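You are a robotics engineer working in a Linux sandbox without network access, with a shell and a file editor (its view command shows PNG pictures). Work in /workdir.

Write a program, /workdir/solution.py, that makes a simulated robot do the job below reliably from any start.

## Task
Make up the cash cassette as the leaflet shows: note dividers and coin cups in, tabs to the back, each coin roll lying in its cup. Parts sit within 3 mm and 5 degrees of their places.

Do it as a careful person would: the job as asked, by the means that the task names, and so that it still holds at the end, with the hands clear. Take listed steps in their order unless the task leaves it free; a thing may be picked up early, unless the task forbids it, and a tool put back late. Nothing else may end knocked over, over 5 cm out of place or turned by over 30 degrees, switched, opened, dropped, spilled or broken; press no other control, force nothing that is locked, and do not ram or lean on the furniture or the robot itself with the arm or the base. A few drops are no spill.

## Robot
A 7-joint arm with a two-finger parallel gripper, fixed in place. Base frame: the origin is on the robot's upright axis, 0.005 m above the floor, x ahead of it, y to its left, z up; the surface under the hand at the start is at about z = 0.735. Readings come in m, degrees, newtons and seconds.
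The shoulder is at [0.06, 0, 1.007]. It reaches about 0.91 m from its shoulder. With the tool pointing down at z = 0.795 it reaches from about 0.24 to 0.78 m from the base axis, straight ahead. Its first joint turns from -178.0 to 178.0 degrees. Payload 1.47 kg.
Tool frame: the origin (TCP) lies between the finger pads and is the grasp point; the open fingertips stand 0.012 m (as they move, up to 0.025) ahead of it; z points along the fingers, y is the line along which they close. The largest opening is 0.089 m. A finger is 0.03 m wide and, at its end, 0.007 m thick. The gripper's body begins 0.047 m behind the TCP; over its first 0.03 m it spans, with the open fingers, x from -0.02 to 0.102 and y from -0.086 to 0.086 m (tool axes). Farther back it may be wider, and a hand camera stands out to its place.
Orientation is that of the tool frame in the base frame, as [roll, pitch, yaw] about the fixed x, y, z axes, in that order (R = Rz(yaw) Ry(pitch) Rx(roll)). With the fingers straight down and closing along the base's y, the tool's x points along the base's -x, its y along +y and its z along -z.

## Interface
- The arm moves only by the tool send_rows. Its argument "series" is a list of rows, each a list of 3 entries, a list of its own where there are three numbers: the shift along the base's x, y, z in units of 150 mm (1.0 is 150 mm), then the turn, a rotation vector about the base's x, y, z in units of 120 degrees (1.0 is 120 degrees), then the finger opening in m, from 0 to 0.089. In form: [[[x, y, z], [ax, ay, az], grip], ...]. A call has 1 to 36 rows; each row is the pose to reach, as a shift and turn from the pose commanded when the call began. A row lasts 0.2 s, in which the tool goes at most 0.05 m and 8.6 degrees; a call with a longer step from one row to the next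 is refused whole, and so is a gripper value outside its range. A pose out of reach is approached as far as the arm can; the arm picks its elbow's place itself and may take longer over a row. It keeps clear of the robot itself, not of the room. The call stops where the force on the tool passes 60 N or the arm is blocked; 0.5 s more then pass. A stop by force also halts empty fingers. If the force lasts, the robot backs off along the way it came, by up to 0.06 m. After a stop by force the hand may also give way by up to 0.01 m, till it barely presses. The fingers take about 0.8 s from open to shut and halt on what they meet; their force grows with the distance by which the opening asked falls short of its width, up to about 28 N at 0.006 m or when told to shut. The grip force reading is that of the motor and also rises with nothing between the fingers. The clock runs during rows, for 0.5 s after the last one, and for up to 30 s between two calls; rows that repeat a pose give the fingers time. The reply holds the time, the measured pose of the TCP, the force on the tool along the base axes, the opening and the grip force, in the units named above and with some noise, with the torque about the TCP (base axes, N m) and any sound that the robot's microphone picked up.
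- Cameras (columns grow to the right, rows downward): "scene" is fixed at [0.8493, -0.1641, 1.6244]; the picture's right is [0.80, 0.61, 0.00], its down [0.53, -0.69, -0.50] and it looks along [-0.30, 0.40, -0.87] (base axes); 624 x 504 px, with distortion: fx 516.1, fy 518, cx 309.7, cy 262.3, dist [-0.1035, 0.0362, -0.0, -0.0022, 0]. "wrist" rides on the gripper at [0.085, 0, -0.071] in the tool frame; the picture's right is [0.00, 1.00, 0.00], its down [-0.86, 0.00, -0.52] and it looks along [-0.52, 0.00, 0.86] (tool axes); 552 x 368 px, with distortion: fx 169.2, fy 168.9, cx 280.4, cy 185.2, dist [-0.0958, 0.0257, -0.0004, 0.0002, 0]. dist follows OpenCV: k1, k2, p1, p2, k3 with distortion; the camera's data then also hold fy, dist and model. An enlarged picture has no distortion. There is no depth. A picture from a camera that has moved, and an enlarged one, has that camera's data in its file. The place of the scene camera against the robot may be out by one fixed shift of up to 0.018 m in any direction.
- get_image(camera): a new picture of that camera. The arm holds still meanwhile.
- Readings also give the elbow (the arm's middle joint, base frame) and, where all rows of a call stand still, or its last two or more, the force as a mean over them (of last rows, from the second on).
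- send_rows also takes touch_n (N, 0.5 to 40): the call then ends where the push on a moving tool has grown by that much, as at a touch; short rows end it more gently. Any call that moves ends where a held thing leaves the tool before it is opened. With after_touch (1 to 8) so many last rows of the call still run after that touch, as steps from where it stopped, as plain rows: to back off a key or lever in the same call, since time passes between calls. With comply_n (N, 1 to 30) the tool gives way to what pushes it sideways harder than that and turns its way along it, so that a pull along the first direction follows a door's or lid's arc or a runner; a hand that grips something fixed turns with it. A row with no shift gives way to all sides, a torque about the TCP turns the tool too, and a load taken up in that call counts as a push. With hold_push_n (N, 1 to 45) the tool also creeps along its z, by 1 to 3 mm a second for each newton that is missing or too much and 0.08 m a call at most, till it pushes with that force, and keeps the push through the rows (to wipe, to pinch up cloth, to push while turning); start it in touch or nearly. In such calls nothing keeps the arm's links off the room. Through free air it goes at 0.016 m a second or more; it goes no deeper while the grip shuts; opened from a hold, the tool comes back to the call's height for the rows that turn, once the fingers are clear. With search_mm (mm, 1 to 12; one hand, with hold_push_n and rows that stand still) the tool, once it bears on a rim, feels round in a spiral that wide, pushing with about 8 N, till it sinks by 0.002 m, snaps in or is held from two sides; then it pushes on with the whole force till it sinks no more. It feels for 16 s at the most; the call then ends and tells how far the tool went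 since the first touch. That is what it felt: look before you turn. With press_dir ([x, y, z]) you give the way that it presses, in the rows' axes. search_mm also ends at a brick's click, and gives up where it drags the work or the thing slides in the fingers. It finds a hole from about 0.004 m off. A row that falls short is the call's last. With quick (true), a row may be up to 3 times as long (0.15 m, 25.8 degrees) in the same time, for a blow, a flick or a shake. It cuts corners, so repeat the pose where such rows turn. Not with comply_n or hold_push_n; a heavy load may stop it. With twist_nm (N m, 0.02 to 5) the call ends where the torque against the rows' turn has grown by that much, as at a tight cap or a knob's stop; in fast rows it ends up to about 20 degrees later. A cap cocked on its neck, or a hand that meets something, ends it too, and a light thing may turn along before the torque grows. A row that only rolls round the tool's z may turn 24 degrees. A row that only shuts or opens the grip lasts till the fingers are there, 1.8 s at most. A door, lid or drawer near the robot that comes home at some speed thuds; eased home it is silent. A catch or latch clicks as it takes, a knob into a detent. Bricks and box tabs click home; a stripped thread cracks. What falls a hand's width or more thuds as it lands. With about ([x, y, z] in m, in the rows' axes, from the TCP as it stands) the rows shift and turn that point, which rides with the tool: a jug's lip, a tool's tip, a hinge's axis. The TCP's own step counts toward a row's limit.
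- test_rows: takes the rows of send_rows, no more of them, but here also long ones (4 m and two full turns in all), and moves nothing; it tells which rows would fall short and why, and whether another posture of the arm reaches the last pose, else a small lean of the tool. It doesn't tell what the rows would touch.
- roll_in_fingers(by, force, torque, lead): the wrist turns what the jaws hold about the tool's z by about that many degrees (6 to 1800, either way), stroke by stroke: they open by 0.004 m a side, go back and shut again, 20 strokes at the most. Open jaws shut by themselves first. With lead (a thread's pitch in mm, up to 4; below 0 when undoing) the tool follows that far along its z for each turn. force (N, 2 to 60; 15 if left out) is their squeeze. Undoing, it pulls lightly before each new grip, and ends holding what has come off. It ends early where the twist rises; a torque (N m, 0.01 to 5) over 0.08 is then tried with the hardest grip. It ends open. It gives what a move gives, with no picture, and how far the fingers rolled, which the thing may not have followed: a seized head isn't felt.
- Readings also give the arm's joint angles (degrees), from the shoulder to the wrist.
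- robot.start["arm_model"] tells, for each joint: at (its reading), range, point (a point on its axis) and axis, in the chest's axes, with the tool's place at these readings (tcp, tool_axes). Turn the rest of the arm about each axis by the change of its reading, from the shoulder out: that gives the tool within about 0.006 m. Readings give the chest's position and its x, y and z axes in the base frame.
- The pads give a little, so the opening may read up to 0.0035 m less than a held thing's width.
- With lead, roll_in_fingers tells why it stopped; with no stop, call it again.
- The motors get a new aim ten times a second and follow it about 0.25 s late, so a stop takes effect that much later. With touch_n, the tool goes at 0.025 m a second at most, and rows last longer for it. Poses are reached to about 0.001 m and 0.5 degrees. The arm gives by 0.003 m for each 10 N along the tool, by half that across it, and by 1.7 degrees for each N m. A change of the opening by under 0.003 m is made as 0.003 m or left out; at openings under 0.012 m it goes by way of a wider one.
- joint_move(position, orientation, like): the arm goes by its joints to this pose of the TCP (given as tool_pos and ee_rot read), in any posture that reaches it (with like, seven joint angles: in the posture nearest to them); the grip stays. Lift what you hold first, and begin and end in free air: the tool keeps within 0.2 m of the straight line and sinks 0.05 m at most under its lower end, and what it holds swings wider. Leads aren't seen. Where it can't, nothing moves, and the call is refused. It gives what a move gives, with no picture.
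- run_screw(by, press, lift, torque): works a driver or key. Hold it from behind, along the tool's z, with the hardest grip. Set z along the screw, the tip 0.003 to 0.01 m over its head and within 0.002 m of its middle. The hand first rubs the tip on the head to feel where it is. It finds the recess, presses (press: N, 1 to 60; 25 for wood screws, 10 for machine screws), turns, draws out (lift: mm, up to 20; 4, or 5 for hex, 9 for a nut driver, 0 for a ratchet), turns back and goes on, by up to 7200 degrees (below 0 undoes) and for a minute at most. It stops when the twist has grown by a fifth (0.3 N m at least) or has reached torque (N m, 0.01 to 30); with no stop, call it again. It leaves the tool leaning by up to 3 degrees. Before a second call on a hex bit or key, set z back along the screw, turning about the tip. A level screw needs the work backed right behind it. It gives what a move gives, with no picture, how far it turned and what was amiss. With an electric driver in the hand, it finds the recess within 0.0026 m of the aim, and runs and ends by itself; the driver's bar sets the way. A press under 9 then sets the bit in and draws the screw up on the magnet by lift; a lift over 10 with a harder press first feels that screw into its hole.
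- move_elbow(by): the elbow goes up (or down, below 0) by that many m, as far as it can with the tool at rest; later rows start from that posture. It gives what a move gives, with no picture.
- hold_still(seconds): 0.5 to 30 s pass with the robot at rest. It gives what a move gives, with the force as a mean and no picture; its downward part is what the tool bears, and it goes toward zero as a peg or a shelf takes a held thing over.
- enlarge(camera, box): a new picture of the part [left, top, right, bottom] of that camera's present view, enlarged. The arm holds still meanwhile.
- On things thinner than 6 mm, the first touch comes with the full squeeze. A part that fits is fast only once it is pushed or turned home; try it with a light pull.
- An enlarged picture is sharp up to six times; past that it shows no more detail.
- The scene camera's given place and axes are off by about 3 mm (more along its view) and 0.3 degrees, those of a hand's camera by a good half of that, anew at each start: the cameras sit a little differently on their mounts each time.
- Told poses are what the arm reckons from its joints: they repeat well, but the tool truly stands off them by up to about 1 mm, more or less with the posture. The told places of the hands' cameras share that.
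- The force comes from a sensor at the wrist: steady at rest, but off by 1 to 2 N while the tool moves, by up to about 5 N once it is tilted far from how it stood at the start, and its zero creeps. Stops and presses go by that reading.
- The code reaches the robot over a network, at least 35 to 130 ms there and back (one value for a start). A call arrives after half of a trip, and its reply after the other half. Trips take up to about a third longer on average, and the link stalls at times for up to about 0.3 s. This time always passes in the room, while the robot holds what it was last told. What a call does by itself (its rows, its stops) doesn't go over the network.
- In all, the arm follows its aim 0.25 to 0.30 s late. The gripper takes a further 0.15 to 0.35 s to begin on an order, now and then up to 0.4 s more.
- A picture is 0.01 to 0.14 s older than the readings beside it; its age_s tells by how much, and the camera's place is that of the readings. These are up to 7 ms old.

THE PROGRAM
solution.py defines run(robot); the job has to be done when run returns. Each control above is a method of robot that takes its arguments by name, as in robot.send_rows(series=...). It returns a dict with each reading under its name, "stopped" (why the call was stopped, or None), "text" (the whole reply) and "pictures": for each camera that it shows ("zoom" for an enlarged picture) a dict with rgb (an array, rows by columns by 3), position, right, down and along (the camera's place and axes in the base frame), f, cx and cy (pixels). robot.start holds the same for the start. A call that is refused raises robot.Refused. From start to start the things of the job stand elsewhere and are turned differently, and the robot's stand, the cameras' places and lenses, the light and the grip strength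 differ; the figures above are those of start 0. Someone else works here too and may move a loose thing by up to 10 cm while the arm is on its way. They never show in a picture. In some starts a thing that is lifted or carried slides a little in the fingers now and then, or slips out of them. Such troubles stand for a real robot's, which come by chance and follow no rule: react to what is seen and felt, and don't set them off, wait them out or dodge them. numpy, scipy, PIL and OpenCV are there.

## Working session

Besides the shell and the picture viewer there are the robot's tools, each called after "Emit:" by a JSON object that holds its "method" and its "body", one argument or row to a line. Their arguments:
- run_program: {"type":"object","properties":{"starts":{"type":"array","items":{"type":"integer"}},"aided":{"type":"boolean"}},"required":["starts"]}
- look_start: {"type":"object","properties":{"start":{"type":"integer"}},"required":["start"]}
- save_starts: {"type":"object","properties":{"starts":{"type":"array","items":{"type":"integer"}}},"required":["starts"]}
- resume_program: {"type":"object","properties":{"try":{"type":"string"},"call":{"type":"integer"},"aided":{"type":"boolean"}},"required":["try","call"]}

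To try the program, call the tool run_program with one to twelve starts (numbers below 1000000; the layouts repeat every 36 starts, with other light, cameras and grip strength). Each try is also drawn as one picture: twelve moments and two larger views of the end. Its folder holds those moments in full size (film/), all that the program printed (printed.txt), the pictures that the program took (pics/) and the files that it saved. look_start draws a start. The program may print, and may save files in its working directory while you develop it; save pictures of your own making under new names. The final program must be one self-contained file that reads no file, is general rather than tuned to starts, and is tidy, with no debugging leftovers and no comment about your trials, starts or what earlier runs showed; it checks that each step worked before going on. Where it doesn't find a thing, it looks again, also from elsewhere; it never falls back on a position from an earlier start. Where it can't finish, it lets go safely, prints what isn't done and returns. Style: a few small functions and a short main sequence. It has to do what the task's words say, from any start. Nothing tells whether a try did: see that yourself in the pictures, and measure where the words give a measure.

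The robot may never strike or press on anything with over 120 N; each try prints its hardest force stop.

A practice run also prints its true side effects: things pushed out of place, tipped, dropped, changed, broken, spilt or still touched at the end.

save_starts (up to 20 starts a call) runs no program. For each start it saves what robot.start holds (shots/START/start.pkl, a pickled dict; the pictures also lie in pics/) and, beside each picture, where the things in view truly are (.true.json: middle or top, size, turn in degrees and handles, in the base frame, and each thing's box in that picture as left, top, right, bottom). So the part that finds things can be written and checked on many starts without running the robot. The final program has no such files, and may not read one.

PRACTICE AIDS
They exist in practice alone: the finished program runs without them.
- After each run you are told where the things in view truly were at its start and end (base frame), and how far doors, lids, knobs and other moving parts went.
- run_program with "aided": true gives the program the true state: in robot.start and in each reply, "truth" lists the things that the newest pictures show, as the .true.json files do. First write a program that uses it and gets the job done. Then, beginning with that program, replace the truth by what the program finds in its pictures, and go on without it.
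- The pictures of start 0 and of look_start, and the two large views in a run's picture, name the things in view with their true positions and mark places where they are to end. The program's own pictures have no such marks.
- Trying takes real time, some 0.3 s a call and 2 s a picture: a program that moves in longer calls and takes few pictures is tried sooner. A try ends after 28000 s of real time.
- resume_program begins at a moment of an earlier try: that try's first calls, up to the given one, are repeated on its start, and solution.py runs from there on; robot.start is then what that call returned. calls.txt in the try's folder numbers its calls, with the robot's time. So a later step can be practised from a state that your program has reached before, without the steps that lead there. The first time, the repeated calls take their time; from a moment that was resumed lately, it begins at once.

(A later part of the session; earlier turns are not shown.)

View /workdir/v/a.png

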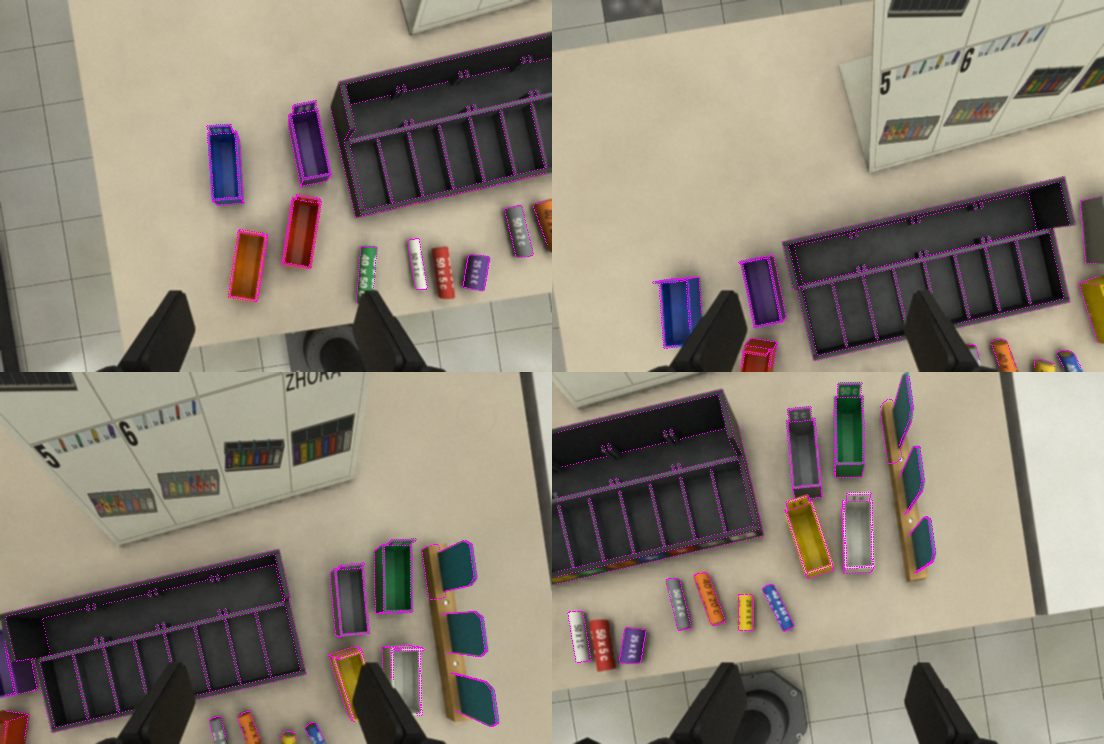

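```bash
cd /workdir && export OMP_NUM_THREADS=1 && awk '/^==  1 cent cup/,/^RESULT 1 cent cup/' runs/020_start106/printed.txt | grep -v "err \[" | cut -c1-190 | grep -v "send_rows n=[0-9]*  " | head -90
```

```text
==  1 cent cup 528.6
  EXAMINE 1 cent cup [ 341.8 -135.7   14.2    0.    -0.   -11.2]
  #302 PIC 79 pose-aim [ 0.5 -0.1  0.   0.1 -0.1  0. ]
  #304 PIC 80 pose-aim [-0.  -0.2  0.2 -0.  -0.1 -0.1]
      track 20 cent roll 0.48/0.56 [-0.5  0.4 -0.  -0.  -0.   0.3] LOST
      note 1 cent cup 0.88/0.75 [ 0.1  0.  -0.1  0.1  0.2  0.2]  
  EXAMINE 20 cent roll [432.9  14.4   6.6  -0.   -0.4 175.8]
  #306 PIC 81 pose-aim [-0.1 -0.   0.2 -0.1  0.2  0. ]
  #308 PIC 82 pose-aim [ 0.3  0.  -0.2 -0.1  0.2  0. ]
  #310 PIC 83 pose-aim [ 0.1 -0.3 -0.3 -0.3 -0.1  0. ]
  #312 PIC 84 pose-aim [-0.3 -0.   0.6 -0.2 -0.  -0.1]
      tumbled 20 cent roll 0.58/0.55 [430.2  13.3  12.4   0.5   8.7 172.9]
      tumbled 20 cent roll 0.58/0.57 [431.   13.8  10.9   0.6   9.  172.4]
      tumbled 20 cent roll 0.60/0.48 [ 415.3 -174.3   14.3   -0.1   -4.9  176.9]
      note 20 cent roll 0.64/0.59 [-0.2 -0.3  0.1  0.3  0.  -0.1]  UNSURE
  PLAN 1 cent cup at [ 341.9 -135.7   14.1] up [-0.0, 0.0, 1.0] to [169.1 -33.8  19.7] up [0 0 1] tilt [30. 30.] tcp [20.4 -4.7 28.7] z [0.0, 0.5, -0.87] w 2.8 open 18.8 drop 4.5 cost 0.9
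  #314 joint_move n=0  t=551.5 p=[490.5 166.4 969.9] F=[-0.1, -0.1, -0.2] M=[0.01, -0.02, 0.0] g=88.8 q=[ 41 -19 -22 147   7  22 -26] 
  #316 send_rows n=14 T t=557.9 p=[ 708.1 -122.2  808.9] F=[-0.2, 0.2, 0.0] M=[-0.04, -0.02, -0.02] g=18.7 q=[ 16  43 -37  98  73  43 -91] 
  #317 PIC 85 pose-aim [ 0.3 -0.1  0.4 -0.2  0.2 -0.1]
      hover 0.93/0.80 [-0.6 -0.2 -0.   0.   0.  -0.2]
      hover 0.93/0.80 [-0.6 -0.2 -0.   0.   0.  -0.2]
  #318 send_rows n=8 T t=560.3 p=[ 708.4 -122.4  787.4] F=[0.0, 0.1, 0.1] M=[-0.04, -0.01, -0.01] g=18.7 q=[ 14  46 -35  97  75  42 -93] 
  #323 send_rows n=8 T t=570.0 p=[685.8  77.8 820.1] F=[0.0, 0.1, -0.1] M=[-0.05, 0.0, -0.01] g=2.9 q=[ 35  35 -34 107  71  34 -87] 
  #324 PIC 86 pose-aim [ 0.7 -0.5 -0.   0.1  0.  -0. ]
      held 0.87/0.84 [ 0.  -0.5 -0.2  0.5 -0.  -0.1]
      held 0.87/0.84 [ 0.  -0.5 -0.2  0.5 -0.  -0.1]
      note cassette 0.83/1.00 [-0.3 -0.3 -0.   0.   0.   0.1]  
  #326 send_rows n=9 T t=573.5 p=[685.2  78.8 809.3] F=[-0.8, -0.2, -0.4] M=[-0.06, 0.06, 0.01] g=2.9 q=[ 34  36 -33 107  72  34 -88] stopped in row 7: the force on the tool changed by as mu
  #327 send_rows n=5 T t=574.8 p=[685.4  78.6 809.3] F=[-0.5, -0.3, -0.4] M=[-0.05, 0.03, 0.0] g=2.9 q=[ 34  36 -33 107  72  34 -88] stopped in row 3: the force on the tool changed by as muc
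1 cent cup: short 11.5
  #329 PIC 87 pose-aim [-0.1  1.   0.3 -0.  -0.  -0.1]
      held 0.85/0.83 [ 0.1 -0.5  0.2  0.7 -0.1 -0.2]
      held 0.85/0.83 [ 0.1 -0.5  0.1  0.7 -0.1 -0.2]
      note cassette 0.82/1.00 [-0.   0.3 -0.1  0.   0.   0. ]  
  #331 send_rows n=10 T t=579.4 p=[686.1  78.5 810. ] F=[-0.5, 0.2, 0.3] M=[-0.02, 0.02, 0.01] g=2.9 q=[ 34  36 -33 106  70  34 -86] stopped in row 8: the force on the tool changed by as muc
  #332 send_rows n=6 T t=580.6 p=[686.   78.5 810. ] F=[-0.6, 0.1, 0.6] M=[0.0, 0.02, 0.01] g=2.9 q=[ 34  36 -33 106  70  34 -86] stopped in row 3: the force on the tool changed by as much a
1 cent cup: short 12.9
  #336 send_rows n=20 T t=590.5 p=[ 708.3 -122.   814.2] F=[-0.3, 0.3, -0.2] M=[-0.08, -0.02, -0.03] g=2.9 q=[ 15  42 -36  98  71  43 -90] 
  #337 send_rows n=11 T t=593.4 p=[ 708.5 -122.1  787.9] F=[-0.5, 0.0, 0.9] M=[-0.02, 0.01, -0.03] g=2.9 q=[ 13  45 -34  97  74  41 -92] 
1 cent cup: it does not go in
  EXAMINE 1 cent cup [ 341.9 -135.3   14.1   -0.1    0.   -10.9]
  #340 joint_move n=0  t=598.2 p=[490.6 166.  970.3] F=[0.0, 0.0, 0.1] M=[-0.01, 0.0, 0.0] g=12.0 q=[ 41 -20 -22 147   8  22 -26] 
  #342 PIC 88 pose-aim [ 0.5 -0.3 -0.2 -0.  -0.1 -0.2]
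  #344 PIC 89 pose-aim [ 0.4  0.4  0.4  0.  -0.1 -0.2]
      track 20 cent roll 0.56/0.56 [ 0.4  1.2 -0.  -0.   0.   0.6] 
      note 1 cent cup 0.87/0.74 [ 1.3 -0.3  0.2  0.2  0.1  0.1]  
  PLAN 1 cent cup at [ 343.1 -135.8   14.2] up [-0.0, 0.0, 1.0] to [168.8 -33.6  19.6] up [0 0 1] tilt [30. 30.] tcp [20.4 -4.7 28.7] z [0.0, 0.5, -0.87] w 2.8 open 18.8 drop 4.5 cost 0.9
  #346 send_rows n=14 T t=608.4 p=[ 709.2 -123.2  808.9] F=[-0.4, -0.1, 0.1] M=[-0.01, -0.04, -0.01] g=19.2 q=[-26  37  14 102  32  23 -71] 
  #347 PIC 90 pose-aim [ 0.4 -0.2  0.2 -0.3  0.  -0.2]
      hover 0.91/0.79 [-0.6 -0.4 -0.   0.   0.  -0.1]
      hover 0.91/0.79 [-0.6 -0.4 -0.   0.   0.  -0.1]
  #348 send_rows n=8 T t=610.8 p=[ 708.8 -123.4  787.7] F=[-0.3, 0.0, 0.2] M=[-0.02, -0.02, -0.01] g=19.2 q=[-26  40  15 101  32  21 -72] 
  #353 send_rows n=8 T t=620.1 p=[685.3  78.6 820.4] F=[-0.1, 0.1, 0.0] M=[-0.05, 0.01, -0.01] g=2.9 q=[-12  31  19 112  29  15 -62] 
  #354 PIC 91 pose-aim [ 0.3  0.   0.4 -0.1 -0.  -0.1]
      held 0.87/0.81 [ 0.1 -0.2  0.3  0.5 -0.  -0.2]
      held 0.87/0.81 [ 0.1 -0.2  0.2  0.5 -0.  -0.2]
      note cassette 0.81/1.00 [ 0.  -0.1 -0.   0.   0.  -0. ]  
  #356 send_rows n=10 T t=623.6 p=[685.2  78.7 809.1] F=[-0.4, 0.0, 0.1] M=[-0.04, -0.03, -0.02] g=2.9 q=[-12  32  19 112  28  15 -62] stopped in row 8: the force on the tool changed by as m
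  #357 send_rows n=5 T t=624.9 p=[685.4  78.4 809.4] F=[-0.6, -0.3, 0.8] M=[0.01, -0.06, -0.01] g=2.9 q=[-12  32  20 112  28  15 -63] stopped in row 3: the force on the tool changed by as mu
1 cent cup: short 12.6
  #359 PIC 92 pose-aim [-0.4  0.2 -0.7 -0.1  0.1  0. ]
      held 0.87/0.80 [ 0.1 -0.2  0.4  0.7 -0.  -0.2]
      held 0.87/0.80 [ 0.1 -0.2  0.4  0.7 -0.1 -0.2]
      note cassette 0.81/1.00 [-0.1 -0.2 -0.   0.  -0.  -0. ]  
  #361 send_rows n=9 T t=629.3 p=[685.4  78.6 809. ] F=[-0.9, 0.5, 0.0] M=[-0.02, 0.03, -0.03] g=2.9 q=[-11  32  19 112  28  15 -61] stopped in row 7: the force on the tool changed by as muc
  #362 send_rows n=5 T t=631.0 p=[685.2  78.8 798.4] F=[-0.3, 0.0, -0.2] M=[-0.03, -0.01, -0.02] g=2.9 q=[-12  34  19 112  28  13 -62] 
  EXAMINE 1 cent cup [168.8 -33.6  19.6   0.1  -0.    0.2]
  #366 PIC 93 pose-aim [ 0.6  0.   0.6  0.2  0.3 -0. ]
  #368 PIC 94 pose-aim [ 0.2  0.3  0.7  0.2  0.4 -0. ]
      track cassette 0.79/1.00 [ 0.5  0.4  0.   0.   0.  -0.1] 
      note 1 cent cup 0.88/0.82 [ 0.2 -0.5 -0.1  0.3 -0.2  0.1]  
RESULT 1 cent cup True [ 0.3 -0.  -0.   0.3 -0.2  0.1]
```

```bash
cd /workdir && export OMP_NUM_THREADS=1 && awk '/^==  note divider 1/,/^RESULT note divider 1/' runs/020_start105/printed.txt | grep -v "err \[" | cut -c1-190 | grep -v "send_rows n=[0-9]*  " | head -60; cat t20.py
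```

```text
==  note divider 1 17.4
  EXAMINE note divider 1 [ 431.8 -157.4   38.8   -0.    -0.   177.7]
  #14 PIC 6 pose-aim [ 0.1 -0.4 -0.4 -0.1 -0.3 -0.1]
  #16 PIC 7 pose-aim [ 0.4 -0.5 -0.5 -0.1 -0.3 -0.1]
      track 1 euro cup 0.69/0.93 [ 0.9 -0.5 -0.   0.   0.  -0.4] 
      note note divider 1 0.85/0.81 [-2.  -0.4 -1.4 -0.   0.   2.6]  
  PLAN note divider 1 at [ 433.9 -157.1   37.4] up [-0.0, -0.0, 1.0] to [-101.6   57.8   40.8] up [0 0 1] tilt [30. 30.] tcp [ 0.   4.8 34.6] z [-0.0, -0.5, -0.87] w 4.0 open 20.0 drop 0.5 c
  #18 send_rows n=5 T t=49.4 p=[754.3 -20.7 843. ] F=[-0.6, 0.1, 0.9] M=[-0.09, -0.01, -0.05] g=19.9 q=[-29  45  29  87   9  36 -66] 
  #19 PIC 8 pose-aim [ 0.4  0.1 -0.  -0.1 -0.1 -0.1]
      hover 0.63/0.70 [ 0.6 -0.  -0.   0.   0.5 -0. ]
  #20 send_rows n=12 T t=52.5 p=[754.3 -21.5 806.9] F=[-1.0, 0.2, 1.1] M=[-0.11, -0.04, -0.07] g=19.9 q=[-29  48  28  87   9  33 -67] 
  #26 send_rows n=3 T t=65.1 p=[497.6 495.5 866.6] F=[-0.7, -0.2, 0.8] M=[-0.05, 0.01, -0.05] g=3.8 q=[ 34  29  14 109 -20  14  15] 
  #27 PIC 9 pose-aim [ 0.7 -0.6 -0.4  0.2 -0.1  0. ]
      held 0.60/0.77 [-0.2 -0.   0.   0.   0.1 -0.2]
      note cassette 0.86/1.00 [-0.8 -0.7 -0.   0.  -0.  -0.1]  
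  #29 send_rows n=20 T t=68.2 p=[495.4 495.8 859.5] F=[-0.9, -0.1, 0.6] M=[-0.05, -0.04, -0.06] g=3.8 q=[ 35  29  13 109 -21  13  16] stopped in row 6: the force on the tool changed by as mu
  #30 send_rows n=20 T t=69.5 p=[495.3 495.6 859.2] F=[-1.2, -0.5, 0.9] M=[-0.05, -0.04, -0.07] g=3.8 q=[ 35  29  13 109 -21  13  16] stopped in row 3: the force on the tool changed by as mu
note divider 1: short 48.3
  #32 PIC 10 pose-aim [ 0.   0.8  0.   0.  -0.2 -0. ]
      held 0.61/0.74 [-0.2  0.  -0.   0.   0.1 -0.2]
      note cassette 0.88/1.00 [-0.1  0.  -0.   0.  -0.   0. ]  
  #34 send_rows n=20 T t=75.8 p=[492.6 491.3 832.5] F=[0.2, 0.8, 1.5] M=[0.0, -0.08, -0.05] g=3.8 q=[ 37  31  10 111 -23   8  18] stopped in row 18: the force on the tool changed by as much 
  #35 send_rows n=9 T t=77.2 p=[492.5 491.1 832.6] F=[0.2, 1.3, 1.6] M=[0.02, -0.04, -0.07] g=3.8 q=[ 37  31  10 111 -23   8  18] stopped in row 4: the force on the tool changed by as much a
note divider 1: short 22.1
  #37 PIC 11 pose-aim [-0.6 -1.  -0.3 -0.7  0.2 -0.1]
      held 0.70/0.76 [-0.1 -0.  -0.   0.   0.1 -0.1]
      note cassette 0.77/1.00 [ 0.1  0.  -0.   0.  -0.   0. ]  
  #39 send_rows n=20 T t=81.4 p=[495.6 495.9 859.9] F=[-1.1, -0.4, 1.1] M=[-0.05, -0.02, -0.07] g=3.8 q=[ 35  29  14 109 -20  13  15] stopped in row 6: the force on the tool changed by as mu
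  #40 send_rows n=20 T t=82.6 p=[495.5 495.9 859.7] F=[-1.2, -0.6, 0.7] M=[-0.02, -0.05, -0.06] g=3.8 q=[ 35  29  14 109 -20  13  15] stopped in row 3: the force on the tool changed by as mu
note divider 1: short 48.9
  #42 PIC 12 pose-aim [ 0.4  0.  -0.4 -0.  -0.2 -0.1]
      held 0.60/0.75 [-0.2  0.   0.   0.   0.1 -0.2]
      note cassette 0.88/1.00 [-0.3 -0.1 -0.   0.  -0.  -0. ]  
  #44 send_rows n=20 T t=89.4 p=[493.7 494.1 818.5] F=[-0.4, 0.1, 0.6] M=[-0.02, -0.02, -0.05] g=3.8 q=[ 38  34   9 110 -23   8  18] 
  #45 send_rows n=3 T t=90.6 p=[494.1 494.3 814.3] F=[-1.3, -0.7, 5.3] M=[-0.08, 0.11, -0.03] g=3.8 q=[ 38  34   9 110 -23   8  18] 
  EXAMINE note divider 1 [-101.6   57.8   40.8    0.     0.   180. ]
  #49 PIC 13 pose-aim [ 0.6 -0.4  0.  -0.3 -0.4 -0.2]
  #51 PIC 14 pose-aim [ 0.6  0.1  0.  -0.4 -0.3 -0.1]
      track cassette 0.88/1.00 [ 0.3  0.1 -0.   0.  -0.   0.1] 
  #53 PIC 15 pose-aim [ 0.2  0.3  0.1 -0.3 -0.1 -0.1]
  #55 PIC 16 pose-aim [ 0.7  0.   0.3 -0.3 -0.  -0.3]
      tumbled note divider 1 0.74/0.91 [-102.    57.1   40.9   -1.8   -1.9  179.8]
      tumbled note divider 1 0.75/0.91 [-102.    57.2   41.2   -2.    -2.5  179.8]
      tumbled note divider 1 0.73/0.91 [-102.    57.1   41.2   -2.3   -2.3  179.9]
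      note note divider 1 0.75/0.91 [ 0.7  0.5  0.4 -1.6  1.3 -0.3]  UNSURE
RESULT note divider 1 True [-0.3  0.   0.4 -1.6  1.2 -0.2]
from lg import *
def bundle(R,idx,free,finger=1,it=12):
    d=R.desk(6);T=d.others(None);n=len(T);corr=R.L[6]['corr'].copy();ff=1;dz=0
    def views(ix):
        o=[]
        for i in ix:
            R.L[i]['corr']=corr;v=R.view(i);v.f*=ff;o.append(v)
        return o
    for k in range(it):
        H=np.zeros((9+3*n,)*2);g=np.zeros(9+3*n);V=views(idx);sup=[[] for t in T]
        fv=views([finger])[0];fv.hand=Solid.of([])
        jobs=[(j,t.shape,t.pose,v,[o.solid(.7) for o in T if o is not t]) for j,t in enumerate(T) for v in V]+[(-1,finger_shape(R.L[finger]['width']),R.L[finger]['pose'],fv,[])]
        for j,sh,pose,v,bl in jobs:
            P,D=sh.edges(apply(inv(pose),v.eye));P,D=apply(pose,P),D@pose[:3,:3].T;s=v.shows(P,bl)
            if s.sum()<10: continue
            P=P[s];c,lev=v.across_edges(P,D[s],4);off,cl=nearest_edges(c);w=cl/(1+off**2)**2*min(1,150/len(cl))
            J=np.zeros((len(P),9+3*n));J[:,:3]=-lev@v.axes.T;J[:,3:6]=-np.radians(np.cross(P-v.eye,lev)@v.axes.T)
            loc=(P-v.eye)@v.axes.T;J[:,6]=((lev@v.axes.T)[:,:2]*loc[:,:2]).sum(1)/100
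            if j>=0:
                J[:,7]=lev[:,2];J[:,8]=(lev*(P-[*pose[:2,3],d.table+dz])).sum(1)/100;J[:,9+3*j:11+3*j]=lev[:,:2];J[:,11+3*j]=np.radians(np.cross(P-pose[:3,3],lev)[:,2]);sup[j]+=list(cl*ramp(abs(off),1.5,.7))
            else: fs=np.mean(cl*ramp(abs(off),1.5,.7))
            J[:,:9]*=free;H+=J.T*w@J;g+=J.T@(w*off)
        x=np.linalg.solve(H+.05*np.eye(len(g)),g);x[:9]*=free
        corr=corr@shift(*x[:3])@turn(*x[3:6]);ff*=1+x[6]/100;dz+=x[7];d.scale*=1+x[8]/100
        for j,t in enumerate(T): t.pose=shift(*x[9+3*j:11+3*j],x[7]+t.rest*x[8]/100)@t.pose@turn(z=x[11+3*j])@np.diag([1+x[8]/100]*3+[1])
    S=[np.mean(s) for s in sup];c=rel(np.eye(4),corr)
    return f'{c[:3]} rot {c[3:].round(2).tolist()} f {ff:.3f} table {d.table+dz:.1f} s {d.scale:.3f} sup cas {S[0]:.2f} div {S[1]:.2f} all {np.mean(S):.2f} fing {fs:.2f}'
if __name__=='__main__':
  for r in sys.argv[1:]:
    for free in ([0]*7+[1,1],[1]*6+[0,1,1],[1]*9):
        print(r,bundle(Run('020_start'+r),[2,3,4,5,6,7],np.array(free)),flush=True)
```

```bash
cd /workdir && grep -H ": drag\|no room" runs/*/printed.txt | cut -c1-120 | awk -F: '{print $1,$2,substr($3,1,10)}' | uniq -c; ls runs | cut -c1-3 | uniq -c | tr '\n' ' '; cat t18.py | head -40; cat x4.py
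```

```text
      4 runs/008_start41/printed.txt 2 euro roll  there is 
      4 runs/008_start45/printed.txt 2 euro roll  there is 
      2 runs/009_start45/printed.txt 2 cent cup  there is 
      1 runs/010_start38/printed.txt 2 euro roll  there is 
      1 runs/010_start38/printed.txt 1 euro roll  there is 
      1 runs/010_start38/printed.txt 50 cent roll  there is 
      1 runs/010_start38/printed.txt 20 cent roll  there is 
      1 runs/010_start38/printed.txt 10 cent roll  there is 
      1 runs/010_start38/printed.txt 5 cent roll  there is 
      1 runs/010_start38/printed.txt 2 cent roll  there is 
      1 runs/010_start38/printed.txt 1 cent roll  there is 
      1 runs/010_start38/printed.txt 2 euro roll  there is 
      1 runs/010_start38/printed.txt 1 euro roll  there is 
      1 runs/010_start38/printed.txt 50 cent roll  there is 
      1 runs/010_start38/printed.txt 20 cent roll  there is 
      1 runs/010_start38/printed.txt 10 cent roll  there is 
      1 runs/010_start38/printed.txt 5 cent roll  there is 
      1 runs/010_start38/printed.txt 2 cent roll  there is 
      1 runs/010_start38/printed.txt 1 cent roll  there is 
      1 runs/010_start41/printed.txt 2 euro roll  there is 
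      1 runs/010_start41/printed.txt 1 euro roll  there is 
      1 runs/010_start41/printed.txt 50 cent roll  there is 
      1 runs/010_start41/printed.txt 20 cent roll  there is 
      1 runs/010_start41/printed.txt 10 cent roll  there is 
      1 runs/010_start41/printed.txt 5 cent roll  there is 
      1 runs/010_start41/printed.txt 2 cent roll  there is 
      1 runs/010_start41/printed.txt 1 cent roll  there is 
      1 runs/010_start41/printed.txt 2 euro roll  there is 
      1 runs/010_start41/printed.txt 1 euro roll  there is 
      1 runs/010_start41/printed.txt 50 cent roll  there is 
      1 runs/010_start41/printed.txt 20 cent roll  there is 
      1 runs/010_start41/printed.txt 10 cent roll  there is 
      1 runs/010_start41/printed.txt 5 cent roll  there is 
      1 runs/010_start41/printed.txt 2 cent roll  there is 
      1 runs/010_start41/printed.txt 1 cent roll  there is 
      1 runs/010_start43/printed.txt note divider 1  there is 
      1 runs/010_start43/printed.txt note divider 2  there is 
      1 runs/010_start43/printed.txt note divider 3  there is 
      1 runs/010_start43/printed.txt 50 cent cup  there is 
      1 runs/010_start43/printed.txt 2 euro roll  there is 
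      1 runs/010_start43/printed.txt 1 euro roll  there is 
      1 runs/010_start43/printed.txt 20 cent roll  there is 
      1 runs/010_start43/printed.txt 10 cent roll  there is 
      1 runs/010_start43/printed.txt 5 cent roll  there is 
      1 runs/010_start43/printed.txt 2 cent roll  there is 
      1 runs/010_start43/printed.txt note divider 1  there is 
      1 runs/010_start43/printed.txt note divider 2  there is 
      1 runs/010_start43/printed.txt note divider 3  there is 
      1 runs/010_start43/printed.txt 50 cent cup  there is 
      1 runs/010_start43/printed.txt 2 euro roll  there is 
      1 runs/010_start43/printed.txt 1 euro roll  there is 
      1 runs/010_start43/printed.txt 20 cent roll  there is 
      1 runs/010_start43/printed.txt 10 cent roll  there is 
      1 runs/010_start43/printed.txt 5 cent roll  there is 
      1 runs/010_start43/printed.txt 2 cent roll  there is 
      1 runs/010_start44/printed.txt 2 euro roll  there is 
      1 runs/010_start44/printed.txt 1 euro roll  there is 
      1 runs/010_start44/printed.txt 50 cent roll  there is 
      1 runs/010_start44/printed.txt 20 cent roll  there is 
      1 runs/010_start44/printed.txt 10 cent roll  there is 
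      1 runs/010_start44/printed.txt 5 cent roll  there is 
      1 runs/010_start44/printed.txt 2 cent roll  there is 
      1 runs/010_start44/printed.txt 1 cent roll  there is 
      1 runs/010_start44/printed.txt 2 euro roll  there is 
      1 runs/010_start44/printed.txt 1 euro roll  there is 
      1 runs/010_start44/printed.txt 50 cent roll  there is 
      1 runs/010_start44/printed.txt 20 cent roll  there is 
      1 runs/010_start44/printed.txt 10 cent roll  there is 
      1 runs/010_start44/printed.txt 5 cent roll  there is 
      1 runs/010_start44/printed.txt 2 cent roll  there is 
      1 runs/010_start44/printed.txt 1 cent roll  there is 
      1 runs/010_start45/printed.txt 2 euro roll  there is 
      1 runs/010_start45/printed.txt 1 euro roll  there is 
      1 runs/010_start45/printed.txt 50 cent roll  there is 
      1 runs/010_start45/printed.txt 20 cent roll  there is 
      1 runs/010_start45/printed.txt 10 cent roll  there is 
      1 runs/010_start45/printed.txt 5 cent roll  there is 
      1 runs/010_start45/printed.txt 2 cent roll  there is 
      1 runs/010_start45/printed.txt 1 cent roll  there is 
      1 runs/010_start45/printed.txt 2 euro roll  there is 
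      1 runs/010_start45/printed.txt 1 euro roll  there is 
      1 runs/010_start45/printed.txt 50 cent roll  there is 
      1 runs/010_start45/printed.txt 20 cent roll  there is 
      1 runs/010_start45/printed.txt 10 cent roll  there is 
      1 runs/010_start45/printed.txt 5 cent roll  there is 
      1 runs/010_start45/printed.txt 2 cent roll  there is 
      1 runs/010_start45/printed.txt 1 cent roll  there is 
      1 runs/010_start46/printed.txt 2 euro roll  there is 
      1 runs/010_start46/printed.txt 1 euro roll  there is 
      1 runs/010_start46/printed.txt 50 cent roll  there is 
      1 runs/010_start46/printed.txt 20 cent roll  there is 
      1 runs/010_start46/printed.txt 10 cent roll  there is 
      1 runs/010_start46/printed.txt 5 cent roll  there is 
      1 runs/010_start46/printed.txt 2 cent roll  there is 
      1 runs/010_start46/printed.txt 2 euro roll  there is 
      1 runs/010_start46/printed.txt 1 euro roll  there is 
      1 runs/010_start46/printed.txt 50 cent roll  there is 
      1 runs/010_start46/printed.txt 20 cent roll  there is 
      1 runs/010_start46/printed.txt 10 cent roll  there is 
      1 runs/010_start46/printed.txt 5 cent roll  there is 
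      1 runs/010_start46/printed.txt 2 cent roll  there is 
      1 runs/010_start47/printed.txt 2 euro roll  there is 
      1 runs/010_start47/printed.txt 1 euro roll  there is 
      1 runs/010_start47/printed.txt 50 cent roll  there is 
      1 runs/010_start47/printed.txt 20 cent roll  there is 
      1 runs/010_start47/printed.txt 10 cent roll  there is 
      1 runs/010_start47/printed.txt 5 cent roll  there is 
      1 runs/010_start47/printed.txt 2 cent roll  there is 
      1 runs/010_start47/printed.txt 2 euro roll  there is 
      1 runs/010_start47/printed.txt 1 euro roll  there is 
      1 runs/010_start47/printed.txt 50 cent roll  there is 
      1 runs/010_start47/printed.txt 20 cent roll  there is 
      1 runs/010_start47/printed.txt 10 cent roll  there is 
      1 runs/010_start47/printed.txt 5 cent roll  there is 
      1 runs/010_start47/printed.txt 2 cent roll  there is 
      1 runs/010_start48/printed.txt note divider 3  there is 
      1 runs/010_start48/printed.txt 2 euro roll  there is 
      1 runs/010_start48/printed.txt 1 euro roll  there is 
      1 runs/010_start48/printed.txt 50 cent roll  there is 
      1 runs/010_start48/printed.txt 20 cent roll  there is 
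      1 runs/010_start48/printed.txt 10 cent roll  there is 
      1 runs/010_start48/printed.txt 5 cent roll  there is 
      1 runs/010_start48/printed.txt 2 cent roll  there is 
      1 runs/010_start48/printed.txt 1 cent roll  there is 
      1 runs/010_start48/printed.txt note divider 3  there is 
      1 runs/010_start48/printed.txt 2 euro roll  there is 
      1 runs/010_start48/printed.txt 1 euro roll  there is 
      1 runs/010_start48/printed.txt 50 cent roll  there is 
      1 runs/010_start48/printed.txt 20 cent roll  there is 
      1 runs/010_start48/printed.txt 10 cent roll  there is 
      1 runs/010_start48/printed.txt 5 cent roll  there is 
      1 runs/010_start48/printed.txt 2 cent roll  there is 
      1 runs/010_start48/printed.txt 1 cent roll  there is 
      2 runs/012_start51/printed.txt 2 cent roll  there is 
      1 runs/012_start52/printed.txt 50 cent roll  there is 
      1 runs/012_start52/printed.txt 20 cent roll  there is 
      1 runs/012_start52/printed.txt 50 cent roll  there is 
      1 runs/012_start52/printed.txt 20 cent roll  there is 
      2 runs/012_start53/printed.txt 1 cent roll  there is 
      1 runs/012_start55/printed.txt 20 cent roll  there is 
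      1 runs/012_start55/printed.txt 10 cent roll  there is 
      1 runs/012_start55/printed.txt 5 cent roll  there is 
      1 runs/012_start55/printed.txt 1 cent roll  there is 
      1 runs/012_start55/printed.txt 20 cent roll  there is 
      1 runs/012_start55/printed.txt 10 cent roll  there is 
      1 runs/012_start55/printed.txt 5 cent roll  there is 
      1 runs/012_start55/printed.txt 1 cent roll  there is 
      1 runs/012_start56/printed.txt 1 euro roll  there is 
      1 runs/012_start56/printed.txt 10 cent roll  there is 
      1 runs/012_start56/printed.txt 5 cent roll  there is 
      1 runs/012_start56/printed.txt 1 euro roll  there is 
      1 runs/012_start56/printed.txt 20 cent roll  there is 
      1 runs/012_start56/printed.txt 10 cent roll  there is 
      1 runs/012_start56/printed.txt 5 cent roll  there is 
      1 runs/012_start57/printed.txt 50 cent roll  there is 
      1 runs/012_start57/printed.txt 20 cent roll  there is 
      1 runs/012_start57/printed.txt 5 cent roll  there is 
      1 runs/012_start57/printed.txt 50 cent roll  there is 
      1 runs/012_start57/printed.txt 20 cent roll  there is 
      1 runs/012_start57/printed.txt 5 cent roll  there is 
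      1 runs/012_start58/printed.txt 1 euro roll  there is 
      1 runs/012_start58/printed.txt 20 cent roll  there is 
      1 runs/012_start58/printed.txt 10 cent roll  there is 
      1 runs/012_start58/printed.txt 1 cent roll  there is 
      1 runs/012_start58/printed.txt 20 cent roll  there is 
      1 runs/012_start58/printed.txt 10 cent roll  there is 
      1 runs/012_start58/printed.txt 1 cent roll  there is 
      1 runs/013_start58/printed.txt note divider 2  there is 
      2 runs/013_start61/printed.txt note divider 3  there is 
      1 runs/018_start50/printed.txt note divider 1  there is 
      7 runs/019_start51/printed.txt note divider 1  drag [ -0
      1 runs/019_start51/printed.txt note divider 3  drag [ -0
      1 runs/019_start52/printed.txt note divider 3  there is 
      6 runs/019_start56/printed.txt note divider 3  drag [12.
      3 runs/020_start103/printed.txt note divider 3  drag [-24
      1 runs/020_start103/printed.txt note divider 3  there is 
      3 runs/020_start103/printed.txt note divider 3  drag [-24
      1 runs/020_start103/printed.txt note divider 3  there is 
      1 runs/020_start105/printed.txt note divider 3  drag [ 8.
      2 runs/020_start105/printed.txt note divider 3  drag [-24
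      1 runs/020_start105/printed.txt note divider 3  there is 
      2 runs/020_start105/printed.txt note divider 3  drag [24.
      1 runs/020_start105/printed.txt note divider 3  drag [-24
      1 runs/020_start105/printed.txt note divider 3  there is 
      3 runs/020_start106/printed.txt 20 cent roll  drag [-40
      1 runs/020_start106/printed.txt 20 cent roll  there is 
      3 runs/020_start106/printed.txt 20 cent roll  drag [-40
      1 runs/020_start106/printed.txt 20 cent roll  there is 
      1 003       1 004       1 005       1 006      12 007       3 008       8 009       8 010       2 011       8 012       6 013       1 014       1 015       1 016       1 017       6 018       6 019       8 020 from lg import *
import re
seen=[]
for r in sorted(glob.glob('runs/019_*'))[int(sys.argv[1])::2]:
    R=Run(r[5:]);o=[]
    for l in open(r+'/printed.txt'):
        if ' PIC ' in l: pic=int(l.split()[2])
        if 'PLAN' in l or 'no room' in l:
            d=R.desk(pic,'after');p=d.by[R.L[pic]['part']];pose=p.pose
            if pose[2,2]>.95 or any(close_to(inv(d.cassette.pose)@pose,q,12,10) for q in seen): continue
            seen.append(inv(d.cassette.pose)@pose);t0=time.time();s=''
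            for k in range(5):
                pl=plan_step(d,p,pose,d.stands(p))
                if not pl:
                    try: v=plan_drag(d,p);s+=f'drag{norm(v):.0f} ';pose=shift(*v)@pose;continue
                    except Hopeless: s+=f'HOPELESS p{pic} ';break
                if d.near_seat(p,pl.goal,5,5): break
                s+='%s%.0f/%.0f c%.0f '%('SF'[int(abs(pl.goal[2,0])>.5)],*[np.degrees(np.arccos(-(q@pl.grasp.tool)[2,2]*.99999))*np.sign((q@pl.grasp.tool)[2,0]) for q in(pose,pl.goal)],pl.cost)
                pose=pl.goal
            o.append(s+f'{time.time()-t0:.0f}s'*(time.time()-t0>10))
    print(r[5:],' | '.join(o),flush=True)
# dividers only, each let fall once on its way
_rng = np.random.default_rng()
_follow, _carry = Arm.follow, carry
def carry(arm, desk, part, plan):
    _S["fall"] = part.name not in _S.setdefault("fell", set()); _S["fell"].add(part.name)
    return _carry(arm, desk, part, plan)
def _f(arm, poses, **o):
    if _S.get("fall") and norm((poses[-1] - arm.aim)[:2, 3]) > 100:
        _S["fall"] = False; k = int(len(poses) * _rng.random() ** 1.5 * 0.9); print("FALL", k, len(poses))
        if k > 6: _follow(arm, poses[:k - 3]); poses = poses[k - 3:]; k = 3
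        poses = poses[:k + 3]
        rows = [[((p[:3, 3] - arm.aim[:3, 3]) / 150).tolist(), (turn_between(arm.aim, p) / 120).tolist(), 0.014 * (j >= k)] for j, p in enumerate(poses)]
        arm.read(arm.robot.send_rows(series=rows)); arm.aim = arm.pose; arm.grip(14); arm.rise_to(arm.aim[2, 3] + 30); arm.grip(0)
        return False
    return _follow(arm, poses, **o)
Arm.follow = _f
def _exp(robot):
    arm = Arm(robot); desk = Desk(arm)
    for part in desk.dividers: install(arm, desk, part)
    arm.rise_to(desk.table + 220)
    print("FINAL", [desk.seated(p) for p in desk.dividers])
_run = _exp
```

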